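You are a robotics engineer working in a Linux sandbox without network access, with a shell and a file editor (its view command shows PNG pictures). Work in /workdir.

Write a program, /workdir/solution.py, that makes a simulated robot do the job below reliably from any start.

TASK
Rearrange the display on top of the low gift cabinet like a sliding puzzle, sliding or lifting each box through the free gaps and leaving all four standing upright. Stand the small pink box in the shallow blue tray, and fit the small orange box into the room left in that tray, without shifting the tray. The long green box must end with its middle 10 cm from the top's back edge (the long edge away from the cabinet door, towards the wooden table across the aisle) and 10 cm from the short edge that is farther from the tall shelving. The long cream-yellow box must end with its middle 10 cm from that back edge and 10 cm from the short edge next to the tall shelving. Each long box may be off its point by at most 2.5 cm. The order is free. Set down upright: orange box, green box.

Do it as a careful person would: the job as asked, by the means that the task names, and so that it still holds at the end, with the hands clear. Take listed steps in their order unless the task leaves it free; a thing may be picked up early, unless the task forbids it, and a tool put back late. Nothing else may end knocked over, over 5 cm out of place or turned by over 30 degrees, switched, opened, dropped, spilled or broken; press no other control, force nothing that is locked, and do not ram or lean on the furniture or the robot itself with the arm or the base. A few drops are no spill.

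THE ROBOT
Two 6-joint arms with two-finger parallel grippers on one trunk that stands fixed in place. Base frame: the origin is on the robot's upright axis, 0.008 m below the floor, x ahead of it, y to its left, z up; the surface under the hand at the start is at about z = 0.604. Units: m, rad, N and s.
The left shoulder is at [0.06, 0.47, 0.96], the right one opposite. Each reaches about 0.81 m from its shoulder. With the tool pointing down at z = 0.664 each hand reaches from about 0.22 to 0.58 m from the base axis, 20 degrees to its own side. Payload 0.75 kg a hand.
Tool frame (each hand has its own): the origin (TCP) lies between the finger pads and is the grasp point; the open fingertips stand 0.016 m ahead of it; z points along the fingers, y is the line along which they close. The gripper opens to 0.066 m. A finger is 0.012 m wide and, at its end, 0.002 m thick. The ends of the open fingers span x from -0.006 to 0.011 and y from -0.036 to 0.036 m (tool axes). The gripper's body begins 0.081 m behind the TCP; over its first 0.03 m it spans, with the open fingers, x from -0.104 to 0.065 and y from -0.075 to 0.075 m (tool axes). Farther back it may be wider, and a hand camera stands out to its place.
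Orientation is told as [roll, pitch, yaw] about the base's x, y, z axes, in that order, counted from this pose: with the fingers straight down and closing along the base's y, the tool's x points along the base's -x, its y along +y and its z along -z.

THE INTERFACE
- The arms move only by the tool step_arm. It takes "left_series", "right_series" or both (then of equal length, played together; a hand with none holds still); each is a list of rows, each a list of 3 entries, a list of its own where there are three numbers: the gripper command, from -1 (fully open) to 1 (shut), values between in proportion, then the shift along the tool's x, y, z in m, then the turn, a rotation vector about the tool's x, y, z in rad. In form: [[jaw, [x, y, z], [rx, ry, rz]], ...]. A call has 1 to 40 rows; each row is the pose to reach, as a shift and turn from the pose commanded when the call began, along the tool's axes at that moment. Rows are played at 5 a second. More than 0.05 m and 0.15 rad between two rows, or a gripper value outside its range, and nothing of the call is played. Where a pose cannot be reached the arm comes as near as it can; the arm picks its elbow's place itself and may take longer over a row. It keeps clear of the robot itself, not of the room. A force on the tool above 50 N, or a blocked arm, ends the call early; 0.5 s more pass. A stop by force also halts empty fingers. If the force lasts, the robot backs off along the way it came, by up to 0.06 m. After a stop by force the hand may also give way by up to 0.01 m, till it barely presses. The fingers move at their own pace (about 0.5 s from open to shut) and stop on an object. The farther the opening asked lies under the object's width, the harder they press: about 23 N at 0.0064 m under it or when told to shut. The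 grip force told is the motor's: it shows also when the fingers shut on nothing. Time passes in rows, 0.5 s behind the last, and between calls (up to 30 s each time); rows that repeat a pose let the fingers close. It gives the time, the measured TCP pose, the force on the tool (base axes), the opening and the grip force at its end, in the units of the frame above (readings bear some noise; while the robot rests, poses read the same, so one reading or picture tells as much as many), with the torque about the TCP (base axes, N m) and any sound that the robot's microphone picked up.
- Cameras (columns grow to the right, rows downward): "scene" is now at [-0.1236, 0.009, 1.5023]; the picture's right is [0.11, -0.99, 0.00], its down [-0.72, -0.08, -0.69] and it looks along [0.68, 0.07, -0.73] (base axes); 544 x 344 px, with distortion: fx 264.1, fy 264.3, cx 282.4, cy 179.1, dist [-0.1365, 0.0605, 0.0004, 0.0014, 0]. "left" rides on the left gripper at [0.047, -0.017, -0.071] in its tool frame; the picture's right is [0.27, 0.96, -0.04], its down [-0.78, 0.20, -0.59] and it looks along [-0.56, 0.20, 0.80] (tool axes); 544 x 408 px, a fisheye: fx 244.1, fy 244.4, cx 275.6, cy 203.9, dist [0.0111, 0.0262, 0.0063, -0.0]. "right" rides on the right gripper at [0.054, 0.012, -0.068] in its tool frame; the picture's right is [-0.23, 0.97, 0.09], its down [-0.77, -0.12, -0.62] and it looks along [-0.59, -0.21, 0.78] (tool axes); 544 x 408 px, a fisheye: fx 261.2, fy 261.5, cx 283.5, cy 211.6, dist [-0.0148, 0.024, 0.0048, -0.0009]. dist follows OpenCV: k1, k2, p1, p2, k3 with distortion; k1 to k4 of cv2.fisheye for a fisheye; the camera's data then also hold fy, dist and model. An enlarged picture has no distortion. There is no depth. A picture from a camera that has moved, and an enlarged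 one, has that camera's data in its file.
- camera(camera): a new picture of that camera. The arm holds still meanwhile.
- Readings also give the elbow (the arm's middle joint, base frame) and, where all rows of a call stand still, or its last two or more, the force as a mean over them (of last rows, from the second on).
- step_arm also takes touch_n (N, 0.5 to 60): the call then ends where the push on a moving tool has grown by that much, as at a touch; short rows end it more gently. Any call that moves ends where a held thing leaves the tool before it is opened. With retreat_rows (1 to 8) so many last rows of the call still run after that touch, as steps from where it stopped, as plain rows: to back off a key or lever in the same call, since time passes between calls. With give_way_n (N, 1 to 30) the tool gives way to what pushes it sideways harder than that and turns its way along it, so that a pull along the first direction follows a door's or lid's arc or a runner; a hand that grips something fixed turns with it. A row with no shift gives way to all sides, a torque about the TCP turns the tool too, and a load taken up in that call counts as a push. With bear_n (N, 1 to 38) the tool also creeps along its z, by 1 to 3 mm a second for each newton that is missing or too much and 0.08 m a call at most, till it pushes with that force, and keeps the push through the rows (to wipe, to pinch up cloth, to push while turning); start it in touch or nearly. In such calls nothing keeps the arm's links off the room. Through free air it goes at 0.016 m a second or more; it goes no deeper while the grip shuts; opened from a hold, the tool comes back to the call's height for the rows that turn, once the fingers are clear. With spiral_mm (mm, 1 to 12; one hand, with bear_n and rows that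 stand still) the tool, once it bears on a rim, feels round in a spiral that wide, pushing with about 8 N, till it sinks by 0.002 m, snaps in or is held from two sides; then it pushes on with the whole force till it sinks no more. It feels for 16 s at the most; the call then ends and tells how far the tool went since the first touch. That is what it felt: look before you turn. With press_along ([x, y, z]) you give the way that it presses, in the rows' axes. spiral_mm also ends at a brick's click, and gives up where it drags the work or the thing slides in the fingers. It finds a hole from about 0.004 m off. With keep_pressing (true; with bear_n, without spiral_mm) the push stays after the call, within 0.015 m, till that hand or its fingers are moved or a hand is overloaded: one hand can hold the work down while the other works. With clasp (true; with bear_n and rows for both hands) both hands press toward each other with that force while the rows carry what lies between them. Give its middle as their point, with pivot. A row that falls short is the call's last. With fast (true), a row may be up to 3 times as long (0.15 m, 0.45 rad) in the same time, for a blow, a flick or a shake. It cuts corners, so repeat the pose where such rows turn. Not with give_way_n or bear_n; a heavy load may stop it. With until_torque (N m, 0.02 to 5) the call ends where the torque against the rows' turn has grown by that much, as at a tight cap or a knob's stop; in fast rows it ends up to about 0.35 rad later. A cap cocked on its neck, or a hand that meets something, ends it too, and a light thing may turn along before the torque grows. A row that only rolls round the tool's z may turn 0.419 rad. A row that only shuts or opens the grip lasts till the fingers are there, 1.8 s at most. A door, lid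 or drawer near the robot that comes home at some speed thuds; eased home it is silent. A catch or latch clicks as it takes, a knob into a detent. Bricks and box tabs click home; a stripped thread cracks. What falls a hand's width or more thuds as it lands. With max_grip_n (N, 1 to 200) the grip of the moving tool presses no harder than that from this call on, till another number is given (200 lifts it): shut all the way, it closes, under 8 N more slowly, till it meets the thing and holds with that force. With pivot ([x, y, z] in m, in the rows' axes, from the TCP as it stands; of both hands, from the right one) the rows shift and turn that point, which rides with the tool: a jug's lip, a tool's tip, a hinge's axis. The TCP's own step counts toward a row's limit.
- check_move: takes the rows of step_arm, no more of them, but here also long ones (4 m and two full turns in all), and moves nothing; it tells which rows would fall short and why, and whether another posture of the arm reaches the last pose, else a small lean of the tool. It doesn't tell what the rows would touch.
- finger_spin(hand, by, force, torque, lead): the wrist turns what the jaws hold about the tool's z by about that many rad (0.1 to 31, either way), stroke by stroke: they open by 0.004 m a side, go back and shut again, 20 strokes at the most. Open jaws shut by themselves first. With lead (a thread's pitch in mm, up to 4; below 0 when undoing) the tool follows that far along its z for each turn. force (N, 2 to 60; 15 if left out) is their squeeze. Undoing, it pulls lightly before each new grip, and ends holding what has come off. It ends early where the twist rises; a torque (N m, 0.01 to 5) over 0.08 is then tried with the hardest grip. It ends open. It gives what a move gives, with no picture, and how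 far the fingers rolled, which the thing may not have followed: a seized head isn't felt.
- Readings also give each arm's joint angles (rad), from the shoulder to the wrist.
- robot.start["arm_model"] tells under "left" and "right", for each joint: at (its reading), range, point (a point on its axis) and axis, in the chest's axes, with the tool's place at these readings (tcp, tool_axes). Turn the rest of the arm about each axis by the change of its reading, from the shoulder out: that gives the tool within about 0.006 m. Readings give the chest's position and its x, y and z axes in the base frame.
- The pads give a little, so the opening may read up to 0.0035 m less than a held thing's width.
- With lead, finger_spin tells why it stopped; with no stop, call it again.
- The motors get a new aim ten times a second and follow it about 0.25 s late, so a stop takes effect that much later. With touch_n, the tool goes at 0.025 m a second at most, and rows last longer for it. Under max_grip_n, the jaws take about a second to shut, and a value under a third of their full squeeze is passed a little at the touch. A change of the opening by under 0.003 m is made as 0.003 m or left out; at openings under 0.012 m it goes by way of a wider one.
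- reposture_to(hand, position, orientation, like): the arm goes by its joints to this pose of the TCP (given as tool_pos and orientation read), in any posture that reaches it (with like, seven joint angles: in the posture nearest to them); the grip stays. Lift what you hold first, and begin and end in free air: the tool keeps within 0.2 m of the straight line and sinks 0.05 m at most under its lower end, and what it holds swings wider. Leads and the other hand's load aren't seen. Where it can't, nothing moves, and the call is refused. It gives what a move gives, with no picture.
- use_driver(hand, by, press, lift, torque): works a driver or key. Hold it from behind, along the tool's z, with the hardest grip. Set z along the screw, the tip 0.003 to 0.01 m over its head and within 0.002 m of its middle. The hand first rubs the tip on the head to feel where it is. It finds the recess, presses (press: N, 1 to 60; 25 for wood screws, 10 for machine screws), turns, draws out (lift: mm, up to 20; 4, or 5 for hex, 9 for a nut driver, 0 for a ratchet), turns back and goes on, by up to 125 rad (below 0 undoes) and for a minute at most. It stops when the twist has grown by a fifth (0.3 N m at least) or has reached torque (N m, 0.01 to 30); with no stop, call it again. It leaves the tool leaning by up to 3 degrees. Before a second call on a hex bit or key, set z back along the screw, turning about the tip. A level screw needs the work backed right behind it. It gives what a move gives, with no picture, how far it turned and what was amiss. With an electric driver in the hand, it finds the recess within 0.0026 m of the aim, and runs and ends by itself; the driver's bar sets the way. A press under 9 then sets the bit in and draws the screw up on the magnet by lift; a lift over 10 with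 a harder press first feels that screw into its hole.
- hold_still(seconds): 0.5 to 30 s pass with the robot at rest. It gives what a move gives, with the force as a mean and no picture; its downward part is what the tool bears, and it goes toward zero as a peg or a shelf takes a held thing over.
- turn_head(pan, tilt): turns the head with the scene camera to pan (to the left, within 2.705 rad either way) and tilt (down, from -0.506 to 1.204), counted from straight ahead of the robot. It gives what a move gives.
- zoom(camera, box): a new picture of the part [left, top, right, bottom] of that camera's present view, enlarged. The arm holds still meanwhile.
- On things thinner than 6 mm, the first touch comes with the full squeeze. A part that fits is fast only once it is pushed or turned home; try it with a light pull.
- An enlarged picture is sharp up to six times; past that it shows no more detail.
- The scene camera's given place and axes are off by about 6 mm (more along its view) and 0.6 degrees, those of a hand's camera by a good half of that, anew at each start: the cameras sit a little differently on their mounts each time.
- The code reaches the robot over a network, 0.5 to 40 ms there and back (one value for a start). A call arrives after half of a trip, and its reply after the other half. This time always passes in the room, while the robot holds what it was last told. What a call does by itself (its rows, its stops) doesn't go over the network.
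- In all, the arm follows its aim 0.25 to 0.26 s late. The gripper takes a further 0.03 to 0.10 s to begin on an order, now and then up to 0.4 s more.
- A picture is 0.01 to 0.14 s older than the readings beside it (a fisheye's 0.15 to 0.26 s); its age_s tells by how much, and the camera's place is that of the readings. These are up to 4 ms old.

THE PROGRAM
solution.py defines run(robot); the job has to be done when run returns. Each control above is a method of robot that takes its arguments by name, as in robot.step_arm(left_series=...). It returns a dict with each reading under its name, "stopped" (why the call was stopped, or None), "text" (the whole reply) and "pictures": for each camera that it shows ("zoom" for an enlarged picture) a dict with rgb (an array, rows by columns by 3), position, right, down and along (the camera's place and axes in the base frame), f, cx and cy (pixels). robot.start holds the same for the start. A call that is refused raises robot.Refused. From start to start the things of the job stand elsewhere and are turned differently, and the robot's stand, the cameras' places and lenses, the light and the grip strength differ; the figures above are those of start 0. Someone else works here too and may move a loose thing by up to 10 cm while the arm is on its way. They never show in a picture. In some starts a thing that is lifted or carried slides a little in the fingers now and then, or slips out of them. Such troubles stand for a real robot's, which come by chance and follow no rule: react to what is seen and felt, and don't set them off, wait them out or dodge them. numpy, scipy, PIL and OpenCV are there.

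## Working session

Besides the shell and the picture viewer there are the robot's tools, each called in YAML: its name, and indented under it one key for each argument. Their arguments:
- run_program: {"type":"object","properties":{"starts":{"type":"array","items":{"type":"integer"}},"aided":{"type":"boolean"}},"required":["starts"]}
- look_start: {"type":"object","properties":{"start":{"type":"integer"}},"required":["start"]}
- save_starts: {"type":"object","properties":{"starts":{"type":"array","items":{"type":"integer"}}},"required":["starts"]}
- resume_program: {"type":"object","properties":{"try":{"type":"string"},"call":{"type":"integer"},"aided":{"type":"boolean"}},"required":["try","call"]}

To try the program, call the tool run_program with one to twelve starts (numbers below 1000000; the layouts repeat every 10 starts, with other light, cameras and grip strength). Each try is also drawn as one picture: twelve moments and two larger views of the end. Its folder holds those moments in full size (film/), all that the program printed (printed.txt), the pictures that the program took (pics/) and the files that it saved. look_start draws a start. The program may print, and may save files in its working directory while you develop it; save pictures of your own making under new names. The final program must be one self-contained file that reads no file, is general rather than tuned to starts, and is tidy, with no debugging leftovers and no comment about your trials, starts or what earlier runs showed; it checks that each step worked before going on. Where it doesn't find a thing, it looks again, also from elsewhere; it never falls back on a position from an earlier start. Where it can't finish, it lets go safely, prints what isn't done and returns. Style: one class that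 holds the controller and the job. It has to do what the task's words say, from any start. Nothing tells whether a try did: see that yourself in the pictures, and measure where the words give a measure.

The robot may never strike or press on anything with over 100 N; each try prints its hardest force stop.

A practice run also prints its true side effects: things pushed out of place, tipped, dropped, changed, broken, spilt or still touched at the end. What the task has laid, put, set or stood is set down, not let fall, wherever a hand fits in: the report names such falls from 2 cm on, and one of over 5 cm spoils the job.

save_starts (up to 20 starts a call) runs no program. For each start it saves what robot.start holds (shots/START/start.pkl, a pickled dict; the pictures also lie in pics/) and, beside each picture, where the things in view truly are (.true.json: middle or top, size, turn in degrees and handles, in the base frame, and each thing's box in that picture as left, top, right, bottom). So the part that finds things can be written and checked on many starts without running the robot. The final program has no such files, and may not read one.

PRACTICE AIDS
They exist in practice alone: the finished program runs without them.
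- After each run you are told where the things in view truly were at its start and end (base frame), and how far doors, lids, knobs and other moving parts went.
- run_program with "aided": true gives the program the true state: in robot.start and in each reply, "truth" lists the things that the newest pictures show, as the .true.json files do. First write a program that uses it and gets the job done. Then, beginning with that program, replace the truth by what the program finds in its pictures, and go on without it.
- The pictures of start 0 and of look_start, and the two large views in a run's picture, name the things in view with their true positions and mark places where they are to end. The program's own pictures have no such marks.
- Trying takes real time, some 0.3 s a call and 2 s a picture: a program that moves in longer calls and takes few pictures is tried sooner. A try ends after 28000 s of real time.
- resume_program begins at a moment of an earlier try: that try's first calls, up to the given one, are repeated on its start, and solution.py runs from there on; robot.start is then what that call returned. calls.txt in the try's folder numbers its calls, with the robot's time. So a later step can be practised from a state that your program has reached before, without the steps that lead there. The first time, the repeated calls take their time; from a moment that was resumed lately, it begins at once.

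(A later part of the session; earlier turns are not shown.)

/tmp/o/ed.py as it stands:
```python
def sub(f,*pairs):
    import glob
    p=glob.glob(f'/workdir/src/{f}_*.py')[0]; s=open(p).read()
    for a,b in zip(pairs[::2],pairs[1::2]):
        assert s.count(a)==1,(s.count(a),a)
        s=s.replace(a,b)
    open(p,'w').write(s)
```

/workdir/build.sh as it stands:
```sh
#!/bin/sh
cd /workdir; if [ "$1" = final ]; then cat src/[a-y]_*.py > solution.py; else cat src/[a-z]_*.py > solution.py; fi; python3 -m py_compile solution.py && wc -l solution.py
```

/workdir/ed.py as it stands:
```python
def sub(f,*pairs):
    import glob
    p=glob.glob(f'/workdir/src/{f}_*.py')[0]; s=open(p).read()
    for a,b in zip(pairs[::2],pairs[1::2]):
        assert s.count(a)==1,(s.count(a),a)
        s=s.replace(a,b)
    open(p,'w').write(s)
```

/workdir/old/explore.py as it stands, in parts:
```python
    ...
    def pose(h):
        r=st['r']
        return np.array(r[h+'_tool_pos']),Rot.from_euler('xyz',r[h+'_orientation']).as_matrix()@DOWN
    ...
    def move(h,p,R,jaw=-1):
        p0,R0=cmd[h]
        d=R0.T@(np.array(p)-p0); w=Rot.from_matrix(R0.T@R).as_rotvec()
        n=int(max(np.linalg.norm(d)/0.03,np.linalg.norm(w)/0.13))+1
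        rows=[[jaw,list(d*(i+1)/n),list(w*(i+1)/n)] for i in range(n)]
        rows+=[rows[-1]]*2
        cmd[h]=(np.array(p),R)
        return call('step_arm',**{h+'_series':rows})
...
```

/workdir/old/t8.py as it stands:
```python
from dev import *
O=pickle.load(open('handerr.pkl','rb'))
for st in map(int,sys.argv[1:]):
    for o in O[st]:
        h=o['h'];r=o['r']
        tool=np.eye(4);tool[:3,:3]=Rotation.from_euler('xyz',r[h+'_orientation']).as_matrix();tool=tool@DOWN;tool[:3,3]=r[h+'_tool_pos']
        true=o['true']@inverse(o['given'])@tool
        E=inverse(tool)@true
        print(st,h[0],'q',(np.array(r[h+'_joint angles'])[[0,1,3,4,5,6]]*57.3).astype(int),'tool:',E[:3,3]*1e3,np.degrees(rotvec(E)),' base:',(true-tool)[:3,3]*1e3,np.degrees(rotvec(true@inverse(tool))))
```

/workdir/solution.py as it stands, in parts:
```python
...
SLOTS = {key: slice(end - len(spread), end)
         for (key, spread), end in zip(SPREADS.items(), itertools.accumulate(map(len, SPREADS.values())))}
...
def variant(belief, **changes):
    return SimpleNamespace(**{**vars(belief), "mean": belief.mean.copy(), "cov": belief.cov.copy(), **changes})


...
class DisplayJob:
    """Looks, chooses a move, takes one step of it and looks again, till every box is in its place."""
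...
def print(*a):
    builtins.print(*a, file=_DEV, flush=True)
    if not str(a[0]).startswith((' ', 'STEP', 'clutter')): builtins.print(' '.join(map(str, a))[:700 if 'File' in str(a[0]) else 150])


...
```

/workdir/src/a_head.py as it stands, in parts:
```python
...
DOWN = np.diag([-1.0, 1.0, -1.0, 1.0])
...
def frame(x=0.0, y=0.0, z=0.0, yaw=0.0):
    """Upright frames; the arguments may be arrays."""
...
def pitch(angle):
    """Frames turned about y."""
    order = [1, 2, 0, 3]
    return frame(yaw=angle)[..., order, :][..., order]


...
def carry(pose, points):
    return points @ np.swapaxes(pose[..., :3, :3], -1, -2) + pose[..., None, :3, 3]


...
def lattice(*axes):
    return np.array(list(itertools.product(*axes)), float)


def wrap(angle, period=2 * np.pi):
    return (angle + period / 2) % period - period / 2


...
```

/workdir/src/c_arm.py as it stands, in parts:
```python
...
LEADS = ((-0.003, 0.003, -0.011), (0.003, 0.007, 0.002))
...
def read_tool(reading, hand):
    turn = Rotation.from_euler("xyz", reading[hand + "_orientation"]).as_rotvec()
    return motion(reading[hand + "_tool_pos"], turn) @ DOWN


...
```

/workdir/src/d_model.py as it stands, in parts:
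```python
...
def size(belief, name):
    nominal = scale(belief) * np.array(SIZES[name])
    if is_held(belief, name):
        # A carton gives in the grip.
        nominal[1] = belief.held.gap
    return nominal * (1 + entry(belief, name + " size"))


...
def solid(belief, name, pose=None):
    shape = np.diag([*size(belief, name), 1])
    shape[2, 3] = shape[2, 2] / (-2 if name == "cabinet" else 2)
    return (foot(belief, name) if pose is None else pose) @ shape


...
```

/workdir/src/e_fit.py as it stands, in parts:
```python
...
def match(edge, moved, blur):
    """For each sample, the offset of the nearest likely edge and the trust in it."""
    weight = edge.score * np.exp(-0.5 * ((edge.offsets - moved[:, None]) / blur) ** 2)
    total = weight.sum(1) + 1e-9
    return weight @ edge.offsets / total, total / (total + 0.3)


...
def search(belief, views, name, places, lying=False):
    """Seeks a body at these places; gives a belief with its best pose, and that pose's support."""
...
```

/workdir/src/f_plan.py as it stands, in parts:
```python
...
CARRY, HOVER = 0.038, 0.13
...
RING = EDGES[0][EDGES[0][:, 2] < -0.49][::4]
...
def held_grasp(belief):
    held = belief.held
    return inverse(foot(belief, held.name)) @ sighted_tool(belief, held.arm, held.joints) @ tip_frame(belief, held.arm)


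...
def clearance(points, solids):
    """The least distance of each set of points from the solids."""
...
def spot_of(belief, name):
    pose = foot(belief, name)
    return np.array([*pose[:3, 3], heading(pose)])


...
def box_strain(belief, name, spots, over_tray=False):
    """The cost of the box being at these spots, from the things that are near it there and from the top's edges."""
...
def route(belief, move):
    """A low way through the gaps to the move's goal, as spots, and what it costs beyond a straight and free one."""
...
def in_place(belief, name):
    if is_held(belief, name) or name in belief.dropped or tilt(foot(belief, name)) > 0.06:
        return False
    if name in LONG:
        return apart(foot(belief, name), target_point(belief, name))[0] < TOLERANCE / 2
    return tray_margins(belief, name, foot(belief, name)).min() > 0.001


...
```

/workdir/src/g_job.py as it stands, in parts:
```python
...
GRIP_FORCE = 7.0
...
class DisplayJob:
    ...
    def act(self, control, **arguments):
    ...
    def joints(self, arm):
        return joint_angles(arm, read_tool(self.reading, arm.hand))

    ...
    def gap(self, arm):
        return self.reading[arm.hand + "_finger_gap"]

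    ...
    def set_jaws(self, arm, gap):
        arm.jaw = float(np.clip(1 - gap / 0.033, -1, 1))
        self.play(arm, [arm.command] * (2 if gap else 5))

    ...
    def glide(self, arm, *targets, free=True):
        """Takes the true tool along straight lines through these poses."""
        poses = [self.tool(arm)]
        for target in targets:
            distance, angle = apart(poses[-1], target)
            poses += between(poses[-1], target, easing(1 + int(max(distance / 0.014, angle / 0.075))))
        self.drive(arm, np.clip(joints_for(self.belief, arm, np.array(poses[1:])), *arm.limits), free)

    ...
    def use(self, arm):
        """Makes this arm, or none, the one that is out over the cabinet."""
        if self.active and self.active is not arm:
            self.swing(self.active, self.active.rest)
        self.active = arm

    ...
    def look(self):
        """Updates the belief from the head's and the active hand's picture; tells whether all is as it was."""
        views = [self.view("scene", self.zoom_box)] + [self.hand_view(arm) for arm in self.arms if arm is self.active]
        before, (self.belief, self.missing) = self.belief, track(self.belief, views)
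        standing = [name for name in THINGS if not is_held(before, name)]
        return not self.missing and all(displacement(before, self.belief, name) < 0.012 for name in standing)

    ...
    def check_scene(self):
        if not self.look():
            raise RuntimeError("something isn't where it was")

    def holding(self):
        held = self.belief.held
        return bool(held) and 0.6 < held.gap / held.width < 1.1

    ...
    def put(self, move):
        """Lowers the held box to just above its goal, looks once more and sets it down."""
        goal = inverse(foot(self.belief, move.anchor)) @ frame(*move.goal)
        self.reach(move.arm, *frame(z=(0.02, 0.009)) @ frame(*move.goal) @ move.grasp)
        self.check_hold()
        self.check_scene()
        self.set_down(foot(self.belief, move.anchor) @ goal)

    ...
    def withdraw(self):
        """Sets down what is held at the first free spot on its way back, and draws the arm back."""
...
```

```bash
cd /workdir && cp -r src old/src_v4 && python3 - <<'E'
from ed import sub
sub('g',
'''        self.reading = getattr(self.robot, control)(**arguments)
        if self.belief.held:
            held = self.belief.held
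            held.joints, held.gap = self.joints(held.arm), self.gap(held.arm)
        if self.reading["stopped"] or "out of reach" in self.reading["text"]:
            if self.active:
                self.active.command = read_tool(self.reading, self.active.hand)
            raise RuntimeError(f"{control} stopped: {self.reading['stopped'] or 'out of reach'}")
''',
'''        """Calls a control; a stop or the loss of the held box is raised as a trouble."""
        self.reading = getattr(self.robot, control)(**arguments)
        trouble, held = self.reading["stopped"] or "", self.belief.held
        if "out of reach" in self.reading["text"]:
            trouble = trouble or "a pose is out of reach"
        if trouble and self.active:
            self.active.command = read_tool(self.reading, self.active.hand)
        if held:
            held.joints = self.joints(held.arm)
            held.lost = "left the tool" in trouble or not 0.6 < self.gap(held.arm) / held.width < 1.1
            if held.lost:
                raise RuntimeError(f"the {held.name} box isn't in the fingers")
            held.gap = self.gap(held.arm)
        if trouble:
            raise RuntimeError(trouble)
''',
'''            self.act("step_arm", max_grip_n=GRIP_FORCE, **{arm.hand + "_series": rows})
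            arm.command = part[-1]
''',
'''            self.act("step_arm", arm, part[-1], max_grip_n=self.grip_force(), **{arm.hand + "_series": rows})
''')
E
grep -n "self.act(" src/*.py; cat t8.py
```

```text
src/g_job.py:61:            self.act("step_arm", arm, part[-1], max_grip_n=self.grip_force(), **{arm.hand + "_series": rows})
src/g_job.py:111:        self.act("reposture_to", hand=arm.hand, position=pose[:3, 3].tolist(),
src/g_job.py:143:        self.act("turn_head", pan=float(np.arctan2(y, x)), tilt=float(min(np.arctan2(-z, np.hypot(x, y)), 1.2)))
from t2 import *
BS=[true_belief(tru(lay.truth(st).values())) for st in range(10)]; SS=[pickle.load(open(f'shots/{st}/start.pkl','rb')) for st in range(10)]
def free(b,n):
    pts=carry(solid(b,n),RING)
    if np.abs(carry(inverse(solid(b,'cabinet')),pts)[:,:2]).max()>.52: return False
    return all(clearance(pts,[solid(b,o)])>.012 and clearance(carry(solid(b,o),RING),[solid(b,n)])>.012 for o in THINGS if o!=n)
def case(seed,mix):
    import copy
    R=np.random.default_rng(seed)
    while True:
        i=R.integers(10); j=R.integers(10) if mix else i; b=copy.deepcopy(BS[i]); o=BS[j]
        if mix: entry(b,'cabinet')[[0,1,3]]+=R.normal(size=3)*(.01,.03,.04)
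        for n in THINGS:
            rel=inverse(foot(o,'cabinet'))@foot(o,n); rel[:3,3]*=scale(b)/scale(o); f=foot(b,'cabinet')@rel
            entry(b,n)[:]=(*f[:2,3],0,heading(f),0,0)
        for n in (THINGS if mix else [BOXES[R.integers(4)]]):
            keep=entry(b,n).copy()
            for _ in range(50):
                a=R.uniform(0,7); d=R.uniform(0,.04) if mix else R.uniform(.03,.1)
                entry(b,n)[:]=keep+(d*np.cos(a),d*np.sin(a),0,R.uniform(-1.6,1.6) if mix and n not in LONG else R.normal()*.15,0,0)
                if free(b,n): break
            else: entry(b,n)[:]=keep
        arms=[make_arm(SS[i],h) for h in HANDS]
        for a in arms: a.command=tool_pose(a,a.rest); entry(b,a.hand+' joints')[:]=R.normal(size=6)*SPREADS['left joints']
        far=max(min(np.linalg.norm(f[:2,3]-a.shoulder[:2]) for a in arms) for f in (foot(b,'tray'),target_point(b,'green'),target_point(b,'cream')))
        if far<.612: return b,arms,(i,j,round(far,3))
if __name__=='__main__':
  W=[]
  for seed in range(int(sys.argv[1]),int(sys.argv[2])):
    b,arms,info=case(seed,int(sys.argv[3])); t=time.time(); out,w=sim(b,arms); W.append(w)
    if w>5 or len(out)>4: print(seed,*info,'%.0fs'%(time.time()-t),' | '.join(out),flush=True)
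  print(np.percentile(W,[25,50,75,90,95]))
```

```bash
cd /workdir && cp old/src_v4/g_job.py src/g_job.py && python3 - <<'E'
from ed import sub
sub('g',
'''GRIP_FORCE = 7.0
MOST_STEPS, MOST_TROUBLES = 80, 12
''','''GRIP_FORCE = 9.0
MOST_STEPS, MOST_TROUBLES, MOST_REGRIPS = 90, 12, 3
''',
'''        self.troubles, self.troubled = 0, False
''','''        self.troubles, self.troubled, self.regrips = 0, False, 0
''',
'''    def act(self, control, **arguments):
        self.reading = getattr(self.robot, control)(**arguments)
        if self.belief.held:
            held = self.belief.held
            held.joints, held.gap = self.joints(held.arm), self.gap(held.arm)
        if self.reading["stopped"] or "out of reach" in self.reading["text"]:
            if self.active:
                self.active.command = read_tool(self.reading, self.active.hand)
            raise RuntimeError(f"{control} stopped: {self.reading['stopped'] or 'out of reach'}")
''',
'''    def heed(self, reply, arm, command):
        """Takes in the reply to an arm's move. A stop, or the loss of the held box, is raised as a trouble."""
        stop = reply["stopped"] or ("a pose is out of reach" if "out of reach" in reply["text"] else "")
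        self.reading, held = reply, self.belief.held
        arm.command = read_tool(reply, arm.hand) if stop else command
        if held:
            held.joints = self.joints(arm)
            held.lost = "left the tool" in stop or not 0.6 < self.gap(arm) / held.width < 1.1
            if held.lost:
                raise RuntimeError(f"the {held.name} box isn't in the fingers")
            held.gap = self.gap(arm)
        if stop:
            raise RuntimeError(stop)
''',
'''            self.act("step_arm", max_grip_n=GRIP_FORCE, **{arm.hand + "_series": rows})
            arm.command = part[-1]
''',
'''            self.heed(self.robot.step_arm(max_grip_n=GRIP_FORCE, **{arm.hand + "_series": rows}), arm, part[-1])
''',
'''        self.act("reposture_to", hand=arm.hand, position=pose[:3, 3].tolist(),
                 orientation=Rotation.from_matrix((pose @ DOWN)[:3, :3]).as_euler("xyz").tolist(),
                 like=self.reading[arm.hand + "_joint angles"])
        arm.command, arm.leads = pose, np.array(LEADS)
''',
'''        angles = Rotation.from_matrix((pose @ DOWN)[:3, :3]).as_euler("xyz")
        arm.leads = np.array(LEADS)
        self.heed(self.robot.reposture_to(hand=arm.hand, position=pose[:3, 3].tolist(), orientation=angles.tolist(),
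                                          like=self.reading[arm.hand + "_joint angles"]), arm, pose)
''',
'''        self.act("turn_head", pan=float(np.arctan2(y, x)), tilt=float(min(np.arctan2(-z, np.hypot(x, y)), 1.2)))
''',
'''        self.robot.turn_head(pan=float(np.arctan2(y, x)), tilt=float(min(np.arctan2(-z, np.hypot(x, y)), 1.2)))
''',
'''    def holding(self):
        held = self.belief.held
        return bool(held) and 0.6 < held.gap / held.width < 1.1

    def check_hold(self):
        if self.belief.held and not self.holding():
            raise RuntimeError(f"the {self.belief.held.name} box isn't in the fingers")

''','',
'''gap=width, width=width, origin=spot_of(self.belief, name))''','''gap=width, width=width, origin=spot_of(self.belief, name), lost=False)''',
'''        self.set_jaws(arm, 0)
        self.check_hold()
''','''        self.set_jaws(arm, 0)
''',
'''        self.check_hold()
        self.check_scene()
''','''        self.check_scene()
''',
'''            self.put(move)
        elif self.belief.held:
            self.glide(move.arm, *frame(*move.route.T) @ move.grasp)
''','''            self.put(move)
        elif self.belief.held and barely_held(self.belief) and self.regrips < MOST_REGRIPS:
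            self.regrips += 1
            self.put_back()
        elif self.belief.held:
            self.glide(move.arm, *frame(*short_of_tray(self.belief, move).T) @ move.grasp)
''',
'''        self.check_hold()
        self.look()
''','''        self.look()
''',
'''        if self.belief.held and not self.holding():
            name =''','''        if self.belief.held and self.belief.held.lost:
            name =''',
'''    def withdraw(self):
        """Sets down what is held at the first free spot on its way back, and draws the arm back."""
        held = self.belief.held
        if held:
            way = held.origin - spot_of(self.belief, held.name)
            spots = held.origin - np.linspace((*way[:2], 0, wrap(way[3])), 0, 12)
            place = frame(*next(iter(spots[box_strain(self.belief, held.name, spots) < 1]), held.origin))
            self.glide(held.arm, frame(z=CARRY) @ place @ held_grasp(self.belief))
            self.set_down(place)
        self.use(None)
''','''    def withdraw(self):
        if self.belief.held:
            self.put_back()
        self.use(None)
''',
'''    def set_down(self, place):''',
'''    def put_back(self):
        """Sets the held box down at the first free spot on its way back."""
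        held = self.belief.held
        way = held.origin - spot_of(self.belief, held.name)
        spots = held.origin - np.linspace((*way[:2], 0, wrap(way[3])), 0, 12)
        place = frame(*next(iter(spots[box_strain(self.belief, held.name, spots) < 1]), held.origin))
        self.glide(held.arm, frame(z=CARRY) @ place @ held_grasp(self.belief))
        self.set_down(place)

    def set_down(self, place):''')
sub('f',
'''def joints_for(''','''def barely_held(belief):
    """Whether the held box has slid out to the fingertips."""
    return held_grasp(belief)[2, 3] > size(belief, belief.held.name)[2] + 0.003


def joints_for(''',
'''def tray_half(''','''def short_of_tray(belief, move):
    """The move's route, cut for another look where a box from afar is about to pass over the tray's rim."""
    legs = np.linspace(move.route[:-1], move.route[1:], 30, axis=1)
    shadows = solid(belief, move.name, frame(z=-CARRY) @ frame(*np.moveaxis(legs, -1, 0)))
    room = clearance(carry(shadows, RING), [solid(belief, "tray")])
    if room[0, 0] < 0.03 or room.min() > 0.005:
        return move.route
    leg, index = np.argwhere(room < 0.015)[0]
    return np.vstack([move.route[:leg + 1], legs[leg, index]])


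def tray_half(''')
E
./build.sh; sed -n 1,60p t2.py
```

```text
1414 solution.py
from dev import *
import lay
def sim(b,arms,verbose=True):
    out=[]; worst=0; cnt={n:0 for n in BOXES}
    for k in range(9):
        pend=[n for n in BOXES if not in_place(b,n)]
        if not pend: break
        t=time.time(); m=(plan(b,arms)+[None])[0]; t=time.time()-t
        if m is None: out.append('FAIL '+str(pend)); worst=99; break
        m.cost+=route(b,m)[1]
        base=foot(b,'tray') if m.name in SMALL else target_point(b,m.name); rel=inverse(base)@frame(*m.goal)
        entry(b,m.name)[:]=(*m.goal[:2],0,m.goal[3],0,0); worst=max(worst,m.cost)
        out.append('%s%s %s t%d d%d g(%d,%d,%d) turn%d v%d c%.1f %.0fs'%('' if in_place(b,m.name) else 'DETOUR ',m.name[:3],m.arm.hand[0],round(np.degrees(np.arcsin(m.grasp[2,0]))),round(1e3*(size(b,m.name)[2]-m.grasp[2,3])),*np.round(rel[:2,3]*1e3),round(wrap(np.degrees(heading(rel)),180)),np.degrees(m.route[-1,3]-m.route[0,3]),len(m.route)-2,m.cost,t))
    else: worst=98
    return out,worst
if __name__=='__main__':
  for st in map(int,sys.argv[1:]):
    S=pickle.load(open(f'shots/{st}/start.pkl','rb')); T=tru(lay.truth(st).values())
    b=true_belief(T); arms=[make_arm(S,h) for h in HANDS]; t=time.time()
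    for a in arms: a.command=tool_pose(a,a.rest)
    out,w=sim(b,arms)
    print(st,'%.1fs'%(time.time()-t),' | '.join(out),flush=True)
```

```bash
cd /workdir && export OMP_NUM_THREADS=1 && head -8 dev.py && (python3 t2.py 0 1 2 3 4 5 6 7 8 9 > /tmp/a1.txt & python3 t8.py 0 30 0 > /tmp/a2.txt; wait) && cp src/f_plan.py /tmp/f_off.py && python3 - <<'E'
from ed import sub
sub('f','''    turns, leans, depths, offsets = lattice((0, np.pi), np.radians(np.arange(-40, 41, 10)), (0.018, 0.008), (0, 0.02)).T
    grasps = frame(yaw=turns) @ frame(offsets * np.sign(leans), 0, size(belief, name)[2] - depths) @ pitch(leans) @ DOWN
''','''    turns, leans, depths = lattice((0, np.pi), np.radians(np.arange(-40, 41, 5)), (0.018, 0.013, 0.008)).T
    grasps = frame(0, 0, size(belief, name)[2] - depths, turns) @ pitch(leans) @ DOWN
''','30 * (depths.max() - depths + offsets)','30 * (depths.max() - depths)',
'Ways to take a box across its width from above, and what each costs.','Ways to take a box across its width, over its middle, and what each costs.')
E
./build.sh && (python3 t2.py 0 1 2 3 4 5 6 7 8 9 > /tmp/b1.txt & python3 t8.py 0 30 0 > /tmp/b2.txt; wait); cat /tmp/a1.txt /tmp/a2.txt; echo; cat /tmp/b1.txt /tmp/b2.txt
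```

```text
import glob,pickle,sys,time
for _f in sorted(glob.glob('src/[a-y]_*.py')): exec(compile(open(_f).read(),_f,'exec'))
from mont import mont
np.set_printoptions(precision=1,suppress=True,linewidth=220)
col={'cabinet':(150,110,60),'pink':(255,0,200),'tray':(0,100,255),'orange':(255,60,0),'cream':(255,255,0),'green':(0,180,0),'room':(200,200,200)}
NAME={'gift':'cabinet','jelly':'pink','coin':'tray','pudding':'orange','butter':'cream','matcha':'green'}
def show(v): return np.clip(sum(v.maps[n][...,None]*np.array(c) for n,c in col.items()),0,255).astype(np.uint8)
def tru(T): return {NAME[t['name'].split()[0]]:t for t in T if t['name'].split()[0] in NAME and 'door' not in t['name']}
1414 solution.py
0 9.4s pin l t0 d18 g(43,0,-90) turn4 v2 c1.1 4s | cre r t10 d18 g(0,0,0) turn-17 v0 c0.7 4s | ora l t-20 d18 g(-38,0,-90) turn-6 v2 c2.0 0s | gre l t0 d18 g(0,0,0) turn0 v0 c0.6 0s
1 2.1s pin l t-30 d8 g(-30,0,-90) turn24 v0 c2.7 1s | ora l t-10 d18 g(41,0,-90) turn15 v2 c1.7 0s | gre l t0 d18 g(-7,0,0) turn11 v0 c0.8 0s | cre r t10 d18 g(0,0,0) turn-8 v0 c0.6 0s
2 6.9s pin l t0 d18 g(43,0,-90) turn72 v2 c1.8 3s | gre l t0 d18 g(0,0,0) turn5 v0 c0.5 3s | cre r t-20 d18 g(0,0,-75) turn-78 v0 c1.8 1s | ora l t-20 d18 g(-43,0,-90) turn75 v0 c1.9 0s
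3 1.1s pin r t-30 d8 g(-37,0,-90) turn-16 v0 c3.3 1s | ora r t-10 d18 g(41,0,-90) turn18 v0 c2.1 0s | gre l t-10 d18 g(0,0,0) turn-5 v0 c0.7 0s | cre r t0 d18 g(7,0,0) turn0 v0 c0.7 0s
4 1.5s pin l t-10 d18 g(-46,0,-90) turn49 v0 c1.1 1s | ora l t10 d18 g(46,0,-90) turn4 v2 c1.0 0s | gre l t0 d18 g(0,0,0) turn8 v0 c0.5 0s | cre l t0 d18 g(0,0,0) turn4 v0 c0.5 0s
5 3.1s ora l t-30 d8 g(-31,0,-90) turn49 v2 c4.0 2s | pin l t10 d8 g(42,0,90) turn0 v2 c2.1 0s | gre l t0 d18 g(0,0,0) turn-13 v0 c0.6 0s | cre r t10 d18 g(0,0,0) turn0 v0 c0.5 0s
6 2.3s pin r t0 d18 g(47,0,-90) turn-4 v2 c0.9 1s | gre r t0 d18 g(0,0,0) turn-17 v0 c0.6 1s | cre r t30 d8 g(0,0,0) turn-2 v0 c1.4 0s | ora r t-10 d18 g(-47,0,-90) turn-62 v0 c1.2 0s
7 9.2s gre l t0 d18 g(0,0,-45) turn-45 v0 c1.0 5s | cre r t30 d18 g(0,0,-15) turn-16 v0 c1.3 3s | ora l t-10 d18 g(-43,0,-90) turn85 v2 c1.5 1s | pin l t30 d8 g(38,0,-90) turn-66 v2 c2.9 0s
8 23.4s gre l t20 d18 g(0,0,0) turn0 v0 c0.8 14s | cre r t0 d18 g(0,0,0) turn6 v0 c0.5 6s | pin r t20 d18 g(-37,0,-90) turn-14 v2 c2.7 3s | ora r t0 d18 g(42,0,-90) turn-3 v0 c1.4 0s
9 6.6s gre l t10 d18 g(0,0,0) turn-2 v0 c0.7 4s | cre r t20 d18 g(0,0,-15) turn-16 v0 c0.9 2s | pin l t-10 d18 g(37,0,-90) turn81 v2 c2.4 1s | ora l t0 d18 g(-41,0,-90) turn-83 v0 c1.5 0s
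19 5 5 0.588 64s gre l t0 d18 g(0,0,0) turn-13 v0 c0.6 14s | cre r t10 d18 g(0,0,0) turn0 v0 c0.5 27s | DETOUR ora r t-10 d18 g(187,26,30) turn0 v0 c3.5 21s | ora l t-20 d8 g(-31,0,-90) turn60 v0 c2.4 2s | pin l t10 d18 g(42,0,90) turn0 v0 c1.5 0s
[2.1 2.5 3.1 3.5 3.8]

0 1.8s pin l t15 d18 g(-38,0,-90) turn4 v2 c1.3 1s | ora l t0 d18 g(43,0,-90) turn-6 v0 c1.1 0s | gre l t0 d18 g(0,0,0) turn0 v0 c0.6 0s | cre r t10 d18 g(0,0,0) turn-17 v0 c0.7 0s
1 4.0s ora l t-30 d8 g(-30,0,-90) turn15 v0 c2.6 3s | pin l t-10 d18 g(41,0,-90) turn24 v0 c1.7 0s | gre l t0 d18 g(-7,0,0) turn11 v0 c0.8 0s | cre r t10 d18 g(0,0,0) turn-8 v0 c0.6 0s
2 9.3s pin l t-5 d18 g(43,0,-90) turn72 v2 c1.7 4s | gre l t0 d18 g(0,0,0) turn5 v0 c0.5 4s | cre r t-15 d18 g(0,0,-60) turn-62 v0 c1.7 1s | ora l t-15 d18 g(-38,0,-90) turn75 v0 c1.7 0s
3 9.0s gre l t-10 d18 g(0,0,0) turn-5 v0 c0.7 6s | pin r t35 d8 g(-30,0,-90) turn-16 v0 c3.7 3s | ora r t20 d18 g(41,0,-90) turn-160 v0 c2.6 0s | cre r t0 d18 g(7,0,0) turn0 v0 c0.7 0s
4 1.8s pin l t-5 d18 g(-46,0,-90) turn49 v0 c1.1 1s | ora l t10 d18 g(46,0,-90) turn4 v2 c1.0 1s | gre l t0 d18 g(0,0,0) turn8 v0 c0.5 0s | cre l t0 d18 g(0,0,0) turn4 v0 c0.5 0s
5 5.9s cre r t5 d18 g(0,0,0) turn0 v0 c0.5 4s | ora l t-30 d8 g(-31,0,-90) turn49 v2 c5.8 2s | pin l t5 d13 g(42,0,90) turn0 v2 c1.9 0s | gre l t0 d18 g(0,0,0) turn-13 v0 c0.6 0s
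6 2.2s pin r t0 d18 g(47,0,-90) turn-4 v2 c0.9 1s | gre r t0 d18 g(0,0,0) turn-17 v0 c0.6 1s | cre r t25 d18 g(0,0,0) turn-2 v0 c1.1 0s | ora r t-10 d18 g(-47,0,-90) turn-62 v0 c1.2 0s
7 9.5s gre l t0 d18 g(0,0,-45) turn-45 v0 c1.0 6s | cre r t25 d18 g(0,0,-30) turn-30 v0 c1.3 3s | ora l t-10 d18 g(-43,0,-90) turn85 v2 c1.5 1s | pin l t35 d8 g(31,0,-90) turn-66 v2 c3.1 0s
8 3.0s pin r t25 d8 g(-37,0,-90) turn-14 v2 c2.5 2s | ora r t5 d18 g(42,0,-90) turn-3 v0 c1.3 0s | gre l t20 d18 g(0,0,0) turn0 v0 c0.8 0s | cre r t0 d18 g(0,0,0) turn6 v0 c0.5 0s
9 9.2s gre l t5 d18 g(0,0,0) turn-2 v0 c0.6 6s | cre r t20 d18 g(0,0,-15) turn-16 v0 c0.9 2s | pin l t15 d18 g(37,0,-90) turn81 v2 c2.5 1s | ora l t0 d18 g(-41,0,-90) turn-83 v0 c1.5 0s
19 5 5 0.588 64s gre l t5 d18 g(0,0,0) turn-13 v0 c0.6 13s | cre r t5 d18 g(0,0,0) turn0 v0 c0.5 28s | DETOUR ora r t-5 d18 g(187,26,30) turn0 v0 c3.5 21s | ora l t-20 d8 g(-31,0,-90) turn60 v0 c2.4 2s | pin l t5 d18 g(42,0,90) turn0 v0 c1.5 0s
25 5 5 0.588 6s cre r t5 d18 g(0,0,0) turn0 v0 c0.5 4s | ora l t-30 d8 g(-31,0,-90) turn48 v2 c6.2 2s | gre l t0 d18 g(0,0,0) turn-13 v0 c0.6 0s | pin l t-10 d18 g(42,0,90) turn-16 v0 c1.5 0s
[1.5 2.6 3.4 4.  4.4]
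```

```bash
cd /workdir && cp /tmp/f_off.py src/f_plan.py && python3 - <<'E'
from ed import sub
sub('f','30 * (depths.max() - depths + offsets)','30 * (depths.max() - depths) + 80 * offsets')
E
./build.sh && cat > exp2.py <<'E'


GRIP_FORCE = 10.0
_let_go = DisplayJob.let_go


def _ramp(self):
    global GRIP_FORCE
    held = self.belief.held
    if not held.lost and in_place(variant(self.belief, held=None, mean=_placed(self.belief)), held.name):
        arm, out = held.arm, ['%.1f/%.1f' % (self.reading[held.arm.hand + '_grasp_force'], 1e3 * (held.gap - held.width))]
        for f in (11, 12, 13, 14, 15, 16, 18, 20):
            r = self.robot.step_arm(max_grip_n=f, **{arm.hand + '_series': [[1, [0, 0, 0], [0, 0, 0]]] * 6})
            out.append('%d:%.1f/%.1f' % (f, r[arm.hand + '_grasp_force'], 1e3 * (r[arm.hand + '_finger_gap'] - held.gap)))
            if r[arm.hand + '_finger_gap'] < held.gap - 0.004: break
        print('RAMP', held.name[0], *out)
    _let_go(self)


def _placed(b):
    m = b.mean.copy(); s = spot_of(b, b.held.name); m[SLOTS[b.held.name]] = (s[0], s[1], 0, s[3], 0, 0); return m


DisplayJob.let_go = _ramp
E
cat exp2.py >> solution.py; python3 -m py_compile solution.py
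```

```text
1414 solution.py
```

run_program:
  starts: [50,54,57,55,53,41]
  aided: true

```text
start 50: the program ran to its end; ended at 320 s after 185 calls; force stops 0; side effects: pudding box broken; jelly box broken; matcha wafers broken; picture: runs/026_start50/film.png
truly, at the start (base frame, m): jelly mix box middle [0.332, 0.122, 0.657], turned -93.0 degrees; coin dish middle [0.464, 0.086, 0.611], turned -179.0 degrees; pudding mix box middle [0.334, 0.014, 0.657], turned -83.0 degrees; butter biscuits box middle [0.348, -0.137, 0.662], turned -72.0 degrees; gift cabinet top top [0.43, 0.094, 0.604], turned -89.0 degrees; matcha wafers box middle [0.31, 0.278, 0.662], turned -89.0 degrees; bath salts pouch middle [0.718, -0.447, 0.845], turned -63.0 degrees
truly, at the end (base frame, m): jelly mix box middle [0.422, 0.084, 0.661], turned -89.0 degrees; coin dish middle [0.463, 0.086, 0.611], turned -179.0 degrees; pudding mix box middle [0.493, 0.088, 0.661], turned -89.0 degrees; butter biscuits box middle [0.488, -0.094, 0.662], turned -89.0 degrees; gift cabinet top top [0.43, 0.094, 0.604], turned -89.0 degrees; matcha wafers box middle [0.48, 0.283, 0.662], turned -89.0 degrees
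truly, parts that move: gift cabinet door turns from 0 (shut) to 105 (open) degrees: 0 at the start, 0 to 0 on the way, 0 at the end
RAMP p 8.7/-10.2 11:9.3/-0.7 12:10.5/-1.6 13:11.3/-3.5 14:12.3/-4.0 15:12.1/-4.0 16:11.8/-4.1
RAMP o 8.2/-11.4 11:9.2/-1.5 12:10.6/-2.2 13:12.8/-4.2
RAMP g 9.1/-5.2 11:10.1/-0.4 12:11.2/-0.4 13:12.4/-2.0 14:12.0/-2.0 15:12.2/-2.0 16:12.1/-2.0 18:14.4/-5.1
Trouble: the cream box isn't in the fingers
RAMP c 10.4/-0.6 11:10.6/0.0 12:10.1/0.0 13:12.7/-0.2 14:12.6/-0.2 15:12.5/-0.2 16:13.0/-0.2 18:16.9/-0.6 20:20.3/-1.1
END real 797 looks 39

start 54: the program ran to its end; ended at 283 s after 171 calls; force stops 0; side effects: none; picture: runs/026_start54/film.png
truly, at the start (base frame, m): jelly mix box middle [0.613, 0.416, 0.695], turned 118.0 degrees; coin dish middle [0.497, 0.45, 0.645], turned 78.0 degrees; pudding mix box middle [0.638, 0.537, 0.695], turned -16.0 degrees; butter biscuits box middle [0.543, 0.649, 0.7], turned 82.0 degrees; gift cabinet top top [0.514, 0.454, 0.638], turned 86.0 degrees; matcha wafers box middle [0.544, 0.242, 0.7], turned 78.0 degrees
truly, at the end (base frame, m): jelly mix box middle [0.487, 0.405, 0.699], turned 168.0 degrees; coin dish middle [0.496, 0.45, 0.645], turned 78.0 degrees; pudding mix box middle [0.506, 0.494, 0.699], turned -12.0 degrees; butter biscuits box middle [0.466, 0.669, 0.7], turned 86.0 degrees; matcha wafers box middle [0.435, 0.251, 0.7], turned 85.0 degrees
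truly, parts that move: gift cabinet door turns from 0 (shut) to 105 (open) degrees: 0 at the start, 0 to 0 on the way, 0 at the end
RAMP p 8.3/-7.4 11:9.0/-0.4 12:9.5/-0.6 13:11.5/-1.2 14:11.9/-1.4 15:14.5/-2.0 16:14.4/-2.0 18:15.5/-2.4 20:17.3/-4.0
RAMP o 7.8/-6.9 11:9.0/-0.6 12:10.0/-0.8 13:11.8/-1.4 14:11.7/-1.4 15:14.2/-2.2 16:14.3/-2.2 18:15.9/-2.8 20:17.9/-4.4
RAMP g 8.2/-4.0 11:9.4/-0.2 12:9.8/-0.4 13:10.8/-0.8 14:12.0/-1.2 15:14.6/-1.6 16:15.1/-1.6 18:15.9/-2.4 20:17.1/-4.0
RAMP c 8.7/-0.1 11:9.1/0.0 12:9.7/0.0 13:12.2/-0.2 14:12.7/-0.2 15:12.7/-0.2 16:15.8/-0.6 18:16.0/-0.6 20:19.2/-0.8
END real 704 looks 31

start 57: the program ran to its end; ended at 268 s after 163 calls; force stops 0; side effects: pudding box broken; jelly box broken; matcha wafers broken; picture: runs/026_start57/film.png
truly, at the start (base frame, m): jelly mix box middle [0.376, 0.211, 0.654], turned -102.0 degrees; coin dish middle [0.57, 0.153, 0.607], turned -79.0 degrees; pudding mix box middle [0.373, 0.108, 0.654], turned -74.0 degrees; butter biscuits box middle [0.472, -0.048, 0.659], turned -86.0 degrees; gift cabinet top top [0.472, 0.12, 0.6], turned -87.0 degrees; matcha wafers box middle [0.446, 0.35, 0.659], turned -87.0 degrees
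truly, at the end (base frame, m): jelly mix box middle [0.578, 0.117, 0.658], turned -169.0 degrees; coin dish middle [0.569, 0.154, 0.607], turned -79.0 degrees; pudding mix box middle [0.561, 0.196, 0.658], turned 11.0 degrees; butter biscuits box middle [0.535, -0.069, 0.659], turned -102.0 degrees; gift cabinet top top [0.472, 0.12, 0.6], turned -87.0 degrees; matcha wafers box middle [0.515, 0.313, 0.659], turned -132.0 degrees
truly, parts that move: gift cabinet door turns from 0 (shut) to 105 (open) degrees: 0 at the start, 0 to 0 on the way, 0 at the end
RAMP g 8.3/-5.0 11:9.8/-0.6 12:10.5/-0.7 13:11.2/-1.8 14:11.9/-2.4 15:12.6/-3.2 16:15.0/-4.9
RAMP c 8.1/-0.2 11:10.1/-0.3 12:10.2/-0.3 13:13.5/-0.5 14:13.5/-0.5 15:13.6/-0.5 16:16.0/-0.7 18:16.5/-0.7 20:16.7/-0.7
RAMP o 7.9/-7.8 11:9.2/-0.7 12:9.8/-1.9 13:12.1/-3.8 14:11.5/-4.6
RAMP p 8.1/-7.5 11:8.9/-1.7 12:9.4/-2.6 13:11.8/-4.6
END real 647 looks 33

start 55: the program ran to its end; ended at 264 s after 170 calls; force stops 0; side effects: pudding box broken; jelly box broken; matcha wafers broken; picture: runs/026_start55/film.png
truly, at the start (base frame, m): jelly mix box middle [0.304, 0.114, 0.647], turned 105.0 degrees; coin dish middle [0.508, 0.089, 0.602], turned -165.0 degrees; pudding mix box middle [0.325, -0.068, 0.647], turned -124.0 degrees; butter biscuits box middle [0.42, -0.149, 0.652], turned -85.0 degrees; gift cabinet top top [0.422, 0.067, 0.595], turned -86.0 degrees; matcha wafers box middle [0.355, 0.203, 0.652], turned -72.0 degrees
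truly, at the end (base frame, m): jelly mix box middle [0.471, 0.077, 0.651], turned 106.0 degrees; coin dish middle [0.508, 0.089, 0.602], turned -165.0 degrees; pudding mix box middle [0.539, 0.097, 0.651], turned -74.0 degrees; butter biscuits box middle [0.488, -0.112, 0.652], turned -86.0 degrees; gift cabinet top top [0.422, 0.067, 0.595], turned -86.0 degrees; matcha wafers box middle [0.458, 0.255, 0.652], turned -86.0 degrees
truly, parts that move: gift cabinet door turns from 0 (shut) to 105 (open) degrees: 0 at the start, 0 to 0 on the way, 0 at the end
RAMP c 9.0/-1.6 11:10.0/0.0 12:11.5/-0.3 13:12.1/-0.3 14:11.2/-0.3 15:12.2/-0.3 16:15.4/-0.6 18:15.2/-0.6 20:19.5/-0.9
RAMP o 8.7/-11.3 11:10.2/-0.9 12:10.5/-2.6 13:10.2/-2.6 14:10.3/-2.6 15:12.2/-4.6
RAMP p 8.7/-10.9 11:8.7/-0.8 12:10.7/-2.3 13:10.7/-2.3 14:10.3/-2.3 15:11.6/-4.3
RAMP g 9.6/-5.8 11:9.6/0.0 12:11.1/-0.3 13:10.9/-0.3 14:10.3/-0.3 15:13.6/-1.8 16:13.7/-1.8 18:14.2/-2.6 20:16.5/-4.4
END real 666 looks 34

start 53: the program ran to its end; ended at 256 s after 160 calls; force stops 0; side effects: pudding box broken; jelly box broken; matcha wafers broken; picture: runs/026_start53/film.png
truly, at the start (base frame, m): jelly mix box middle [0.393, -0.013, 0.629], turned -89.0 degrees; coin dish middle [0.511, -0.061, 0.584], turned 165.0 degrees; pudding mix box middle [0.346, -0.124, 0.629], turned 56.0 degrees; butter biscuits box middle [0.44, -0.254, 0.634], turned -91.0 degrees; gift cabinet top top [0.472, -0.033, 0.578], turned -90.0 degrees; matcha wafers box middle [0.409, 0.185, 0.634], turned -84.0 degrees; bath salts pouch middle [0.72, -0.556, 0.811], turned -105.0 degrees
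truly, at the end (base frame, m): jelly mix box middle [0.541, -0.069, 0.633], turned -106.0 degrees; coin dish middle [0.51, -0.061, 0.584], turned 165.0 degrees; pudding mix box middle [0.471, -0.05, 0.633], turned -105.0 degrees; butter biscuits box middle [0.521, -0.219, 0.634], turned -90.0 degrees; gift cabinet top top [0.472, -0.033, 0.578], turned -90.0 degrees; matcha wafers box middle [0.521, 0.146, 0.634], turned -90.0 degrees
truly, parts that move: gift cabinet door turns from 0 (shut) to 105 (open) degrees: 0 at the start, 0 to 0 on the way, 0 at the end
RAMP g 8.0/-5.0 11:8.8/-0.3 12:10.5/-0.7 13:10.4/-1.3 14:11.3/-2.3 15:13.6/-3.3 16:14.2/-4.4
RAMP p 7.9/-9.8 11:8.4/-0.6 12:10.0/-3.3 13:10.6/-4.3
RAMP o 8.4/-8.3 11:9.1/-0.2 12:10.2/-1.4 13:11.2/-2.3 14:12.6/-4.0 15:13.2/-4.6
RAMP c 8.6/-0.4 11:8.4/0.0 12:11.0/-0.3 13:11.0/-0.3 14:14.2/-0.5 15:14.1/-0.5 16:13.7/-0.5 18:16.2/-0.8 20:17.0/-0.8
END real 639 looks 32

start 41: the program ran to its end; ended at 260 s after 161 calls; force stops 0; side effects: pudding box broken; jelly box broken; matcha wafers broken; picture: runs/026_start41/film.png
truly, at the start (base frame, m): jelly mix box middle [0.328, 0.144, 0.629], turned -21.0 degrees; coin dish middle [0.51, 0.101, 0.584], turned 94.0 degrees; pudding mix box middle [0.326, 0.048, 0.629], turned -11.0 degrees; butter biscuits box middle [0.378, -0.093, 0.634], turned -84.0 degrees; gift cabinet top top [0.432, 0.094, 0.578], turned -92.0 degrees; matcha wafers box middle [0.381, 0.279, 0.634], turned -103.0 degrees
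truly, at the end (base frame, m): jelly mix box middle [0.497, 0.071, 0.633], turned 94.0 degrees; coin dish middle [0.51, 0.101, 0.584], turned 94.0 degrees; pudding mix box middle [0.508, 0.142, 0.633], turned 4.0 degrees; butter biscuits box middle [0.477, -0.087, 0.634], turned -106.0 degrees; gift cabinet top top [0.432, 0.094, 0.578], turned -92.0 degrees; matcha wafers box middle [0.487, 0.273, 0.634], turned -92.0 degrees
truly, parts that move: gift cabinet door turns from 0 (shut) to 105 (open) degrees: 0 at the start, 0 to 0 on the way, 0 at the end
RAMP c 8.6/-1.0 11:9.2/-0.1 12:11.7/-0.3 13:11.6/-0.3 14:11.7/-0.3 15:14.0/-0.6 16:14.8/-0.6 18:16.1/-1.4 20:17.0/-2.0
RAMP o 7.5/-9.1 11:8.5/-0.8 12:10.1/-2.6 13:10.7/-3.8 14:11.6/-5.1
RAMP p 7.9/-8.7 11:9.2/-0.8 12:10.2/-2.6 13:10.8/-3.6 14:11.2/-5.0
RAMP g 9.0/-5.5 11:8.9/-0.1 12:10.3/-0.7 13:10.6/-0.7 14:12.1/-1.8 15:12.7/-2.7 16:13.3/-4.0
END real 662 looks 33
```

```bash
cd /workdir && cat > t25.py <<'E'
import re,glob,numpy as np,sys
for f in sorted(glob.glob('runs/%s*/dev.txt'%sys.argv[1])):
    out=[]; name=None; W=None
    for line in open(f):
        m=re.match(r'STEP (\w+) .*free',line)
        if m: name=m[1]
        m=re.search(r'jaws #\d+ (\S+) -> (\S+), (\S+) N',line)
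        if m and float(m[1])>0: W=float(m[1])-15
        elif m and name!='cream': out.append('%s %s/%.1f(%d%%)'%(name[0],m[3],W-float(m[2]),100*(1-float(m[2])/W)))
    print(f[5:8],f[14:16],' | '.join(sorted(out)))
E
python3 t25.py '02[2-6]'
```

```text
022 12 g 6.3/3.3(6%) | o 6.4/5.5(12%) | p 5.1/4.2(9%)
022 16 g 5.1/3.6(6%) | o 5.8/6.8(14%) | p 5.6/6.5(13%)
022 22 g 6.6/5.2(10%) | o 6.2/7.5(17%) | p 4.6/6.5(15%)
022 26 g 6.9/4.6(8%) | o 5.4/6.6(13%) | p 4.7/6.2(13%)
022 30 g 5.0/4.0(8%) | o 6.3/7.3(16%) | p 5.6/7.8(17%)
022 31 g 7.2/4.6(9%) | o 6.4/6.2(14%) | p 7.7/6.3(15%)
022 32 g 6.1/3.4(7%) | o 6.1/5.1(11%) | p 6.2/5.4(12%)
022 33 g 4.4/3.5(7%) | o 6.1/6.1(14%) | p 6.7/5.4(13%)
022 35 g 6.5/3.5(7%) | o 5.5/6.3(14%) | p 6.2/5.5(13%)
022 36 
022 37 g 5.9/4.6(9%) | o 5.8/6.0(13%)
022 39 g 5.9/4.1(8%) | o 5.9/6.2(15%) | p 5.1/5.2(12%)
023 34 g 7.0/5.4(10%) | o 5.3/7.5(16%) | p 6.1/8.7(18%)
023 36 g 6.1/4.6(8%) | o 5.7/6.7(14%) | p 6.1/7.7(16%)
023 37 g 6.7/4.4(9%) | o 5.8/5.9(13%) | p 6.6/6.0(13%)
023 38 g 7.0/6.2(13%) | o 6.6/7.5(17%) | p 6.2/6.9(16%)
023 40 g 5.5/2.9(6%) | o 5.5/5.9(13%) | p 5.0/5.8(13%)
023 41 g 4.9/4.1(8%) | o 5.2/6.1(14%) | p 6.6/6.8(16%)
023 42 g 5.3/2.8(5%) | o 5.4/4.8(11%) | p 4.8/4.3(10%)
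023 43 g 4.8/3.7(7%) | o 6.5/6.0(14%) | p 6.0/5.7(13%)
023 45 g 7.0/3.9(8%) | o 5.2/6.9(16%) | p 5.6/5.8(13%)
023 46 g 4.7/3.6(6%) | o 4.7/7.0(14%) | p 5.9/8.0(16%)
023 47 g 5.0/3.5(7%) | o 5.8/5.7(13%) | p 5.7/5.2(12%)
023 49 g 6.9/4.8(10%) | o 6.4/5.8(14%) | p 6.2/6.1(14%)
024 31 g 13.1/8.1(17%) | g 13.4/5.7(13%) | o 12.4/9.9(24%) | p 11.2/10.7(25%) | p 14.0/9.5(25%)
024 34 g 14.0/7.9(15%) | o 12.7/15.0(32%) | p 13.0/14.8(31%) | p 14.1/11.8(29%)
024 40 g 15.1/7.0(14%) | o 14.1/12.2(28%) | p 13.5/11.9(27%) | p 14.3/10.7(26%)
024 42 g 9.7/4.2(8%) | o 9.5/6.0(14%) | p 9.5/6.4(14%) | p 9.9/6.4(14%)
024 43 g 13.0/6.9(14%) | o 13.3/9.2(22%) | p 13.7/10.5(25%)
024 45 g 2.5/2.6(5%) | g 2.8/1.5(3%) | o 10.2/7.6(17%) | o 3.4/4.5(10%) | o 4.0/5.2(12%) | p 3.6/4.5(10%)
024 46 g 5.5/4.4(8%) | o 2.5/4.5(9%) | p 2.8/6.5(13%) | p 3.2/5.6(11%)
024 49 g 3.4/3.9(8%) | o 3.3/4.1(10%) | p 3.1/3.9(9%) | p 3.8/4.5(11%)
025 44 g 5.2/4.4(8%) | o 5.5/7.5(16%) | p 4.6/6.8(14%)
025 48 g 6.3/4.5(9%) | o 4.5/5.5(12%) | p 3.9/5.0(11%)
025 50 p 5.3/6.9(15%)
025 51 g 4.5/3.2(6%) | o 4.4/4.5(10%) | p 4.3/3.9(9%)
025 52 g 5.2/4.6(9%) | o 5.3/7.1(16%) | p 5.8/7.1(16%)
025 53 g 5.0/4.2(9%) | o 4.7/6.2(14%) | p 4.8/6.3(15%)
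025 54 g 5.5/2.7(5%) | o 5.5/5.2(11%) | p 6.1/6.3(13%)
025 55 g 4.9/4.4(9%) | o 4.7/6.8(15%) | p 5.8/6.9(16%)
025 56 g 5.6/4.7(8%) | o 6.3/6.8(14%) | p 4.9/6.7(14%)
025 57 g 4.8/3.9(8%) | g 4.8/4.3(8%) | o 5.1/5.9(13%) | p 4.9/5.1(11%) | p 5.0/4.7(11%)
025 58 g 6.6/5.0(10%) | o 5.8/7.2(16%) | p 4.7/5.8(13%)
025 59 g 4.7/2.8(6%) | o 5.1/3.5(8%) | p 4.0/3.9(9%)
026 41 g 7.7/5.3(11%) | o 8.2/8.1(19%) | p 9.1/7.5(18%)
026 50 g 8.3/5.2(10%) | o 9.8/9.0(20%) | p 9.4/8.8(20%)
026 53 g 8.1/5.0(10%) | o 7.5/8.1(19%) | p 7.6/7.6(18%)
026 54 g 8.1/4.0(7%) | o 8.4/6.7(14%) | p 8.9/7.2(15%)
026 55 g 9.1/5.8(12%) | o 8.0/9.8(23%) | p 8.4/8.3(19%)
026 57 g 7.6/4.9(10%) | o 7.9/7.6(17%) | p 7.9/7.1(16%)
```

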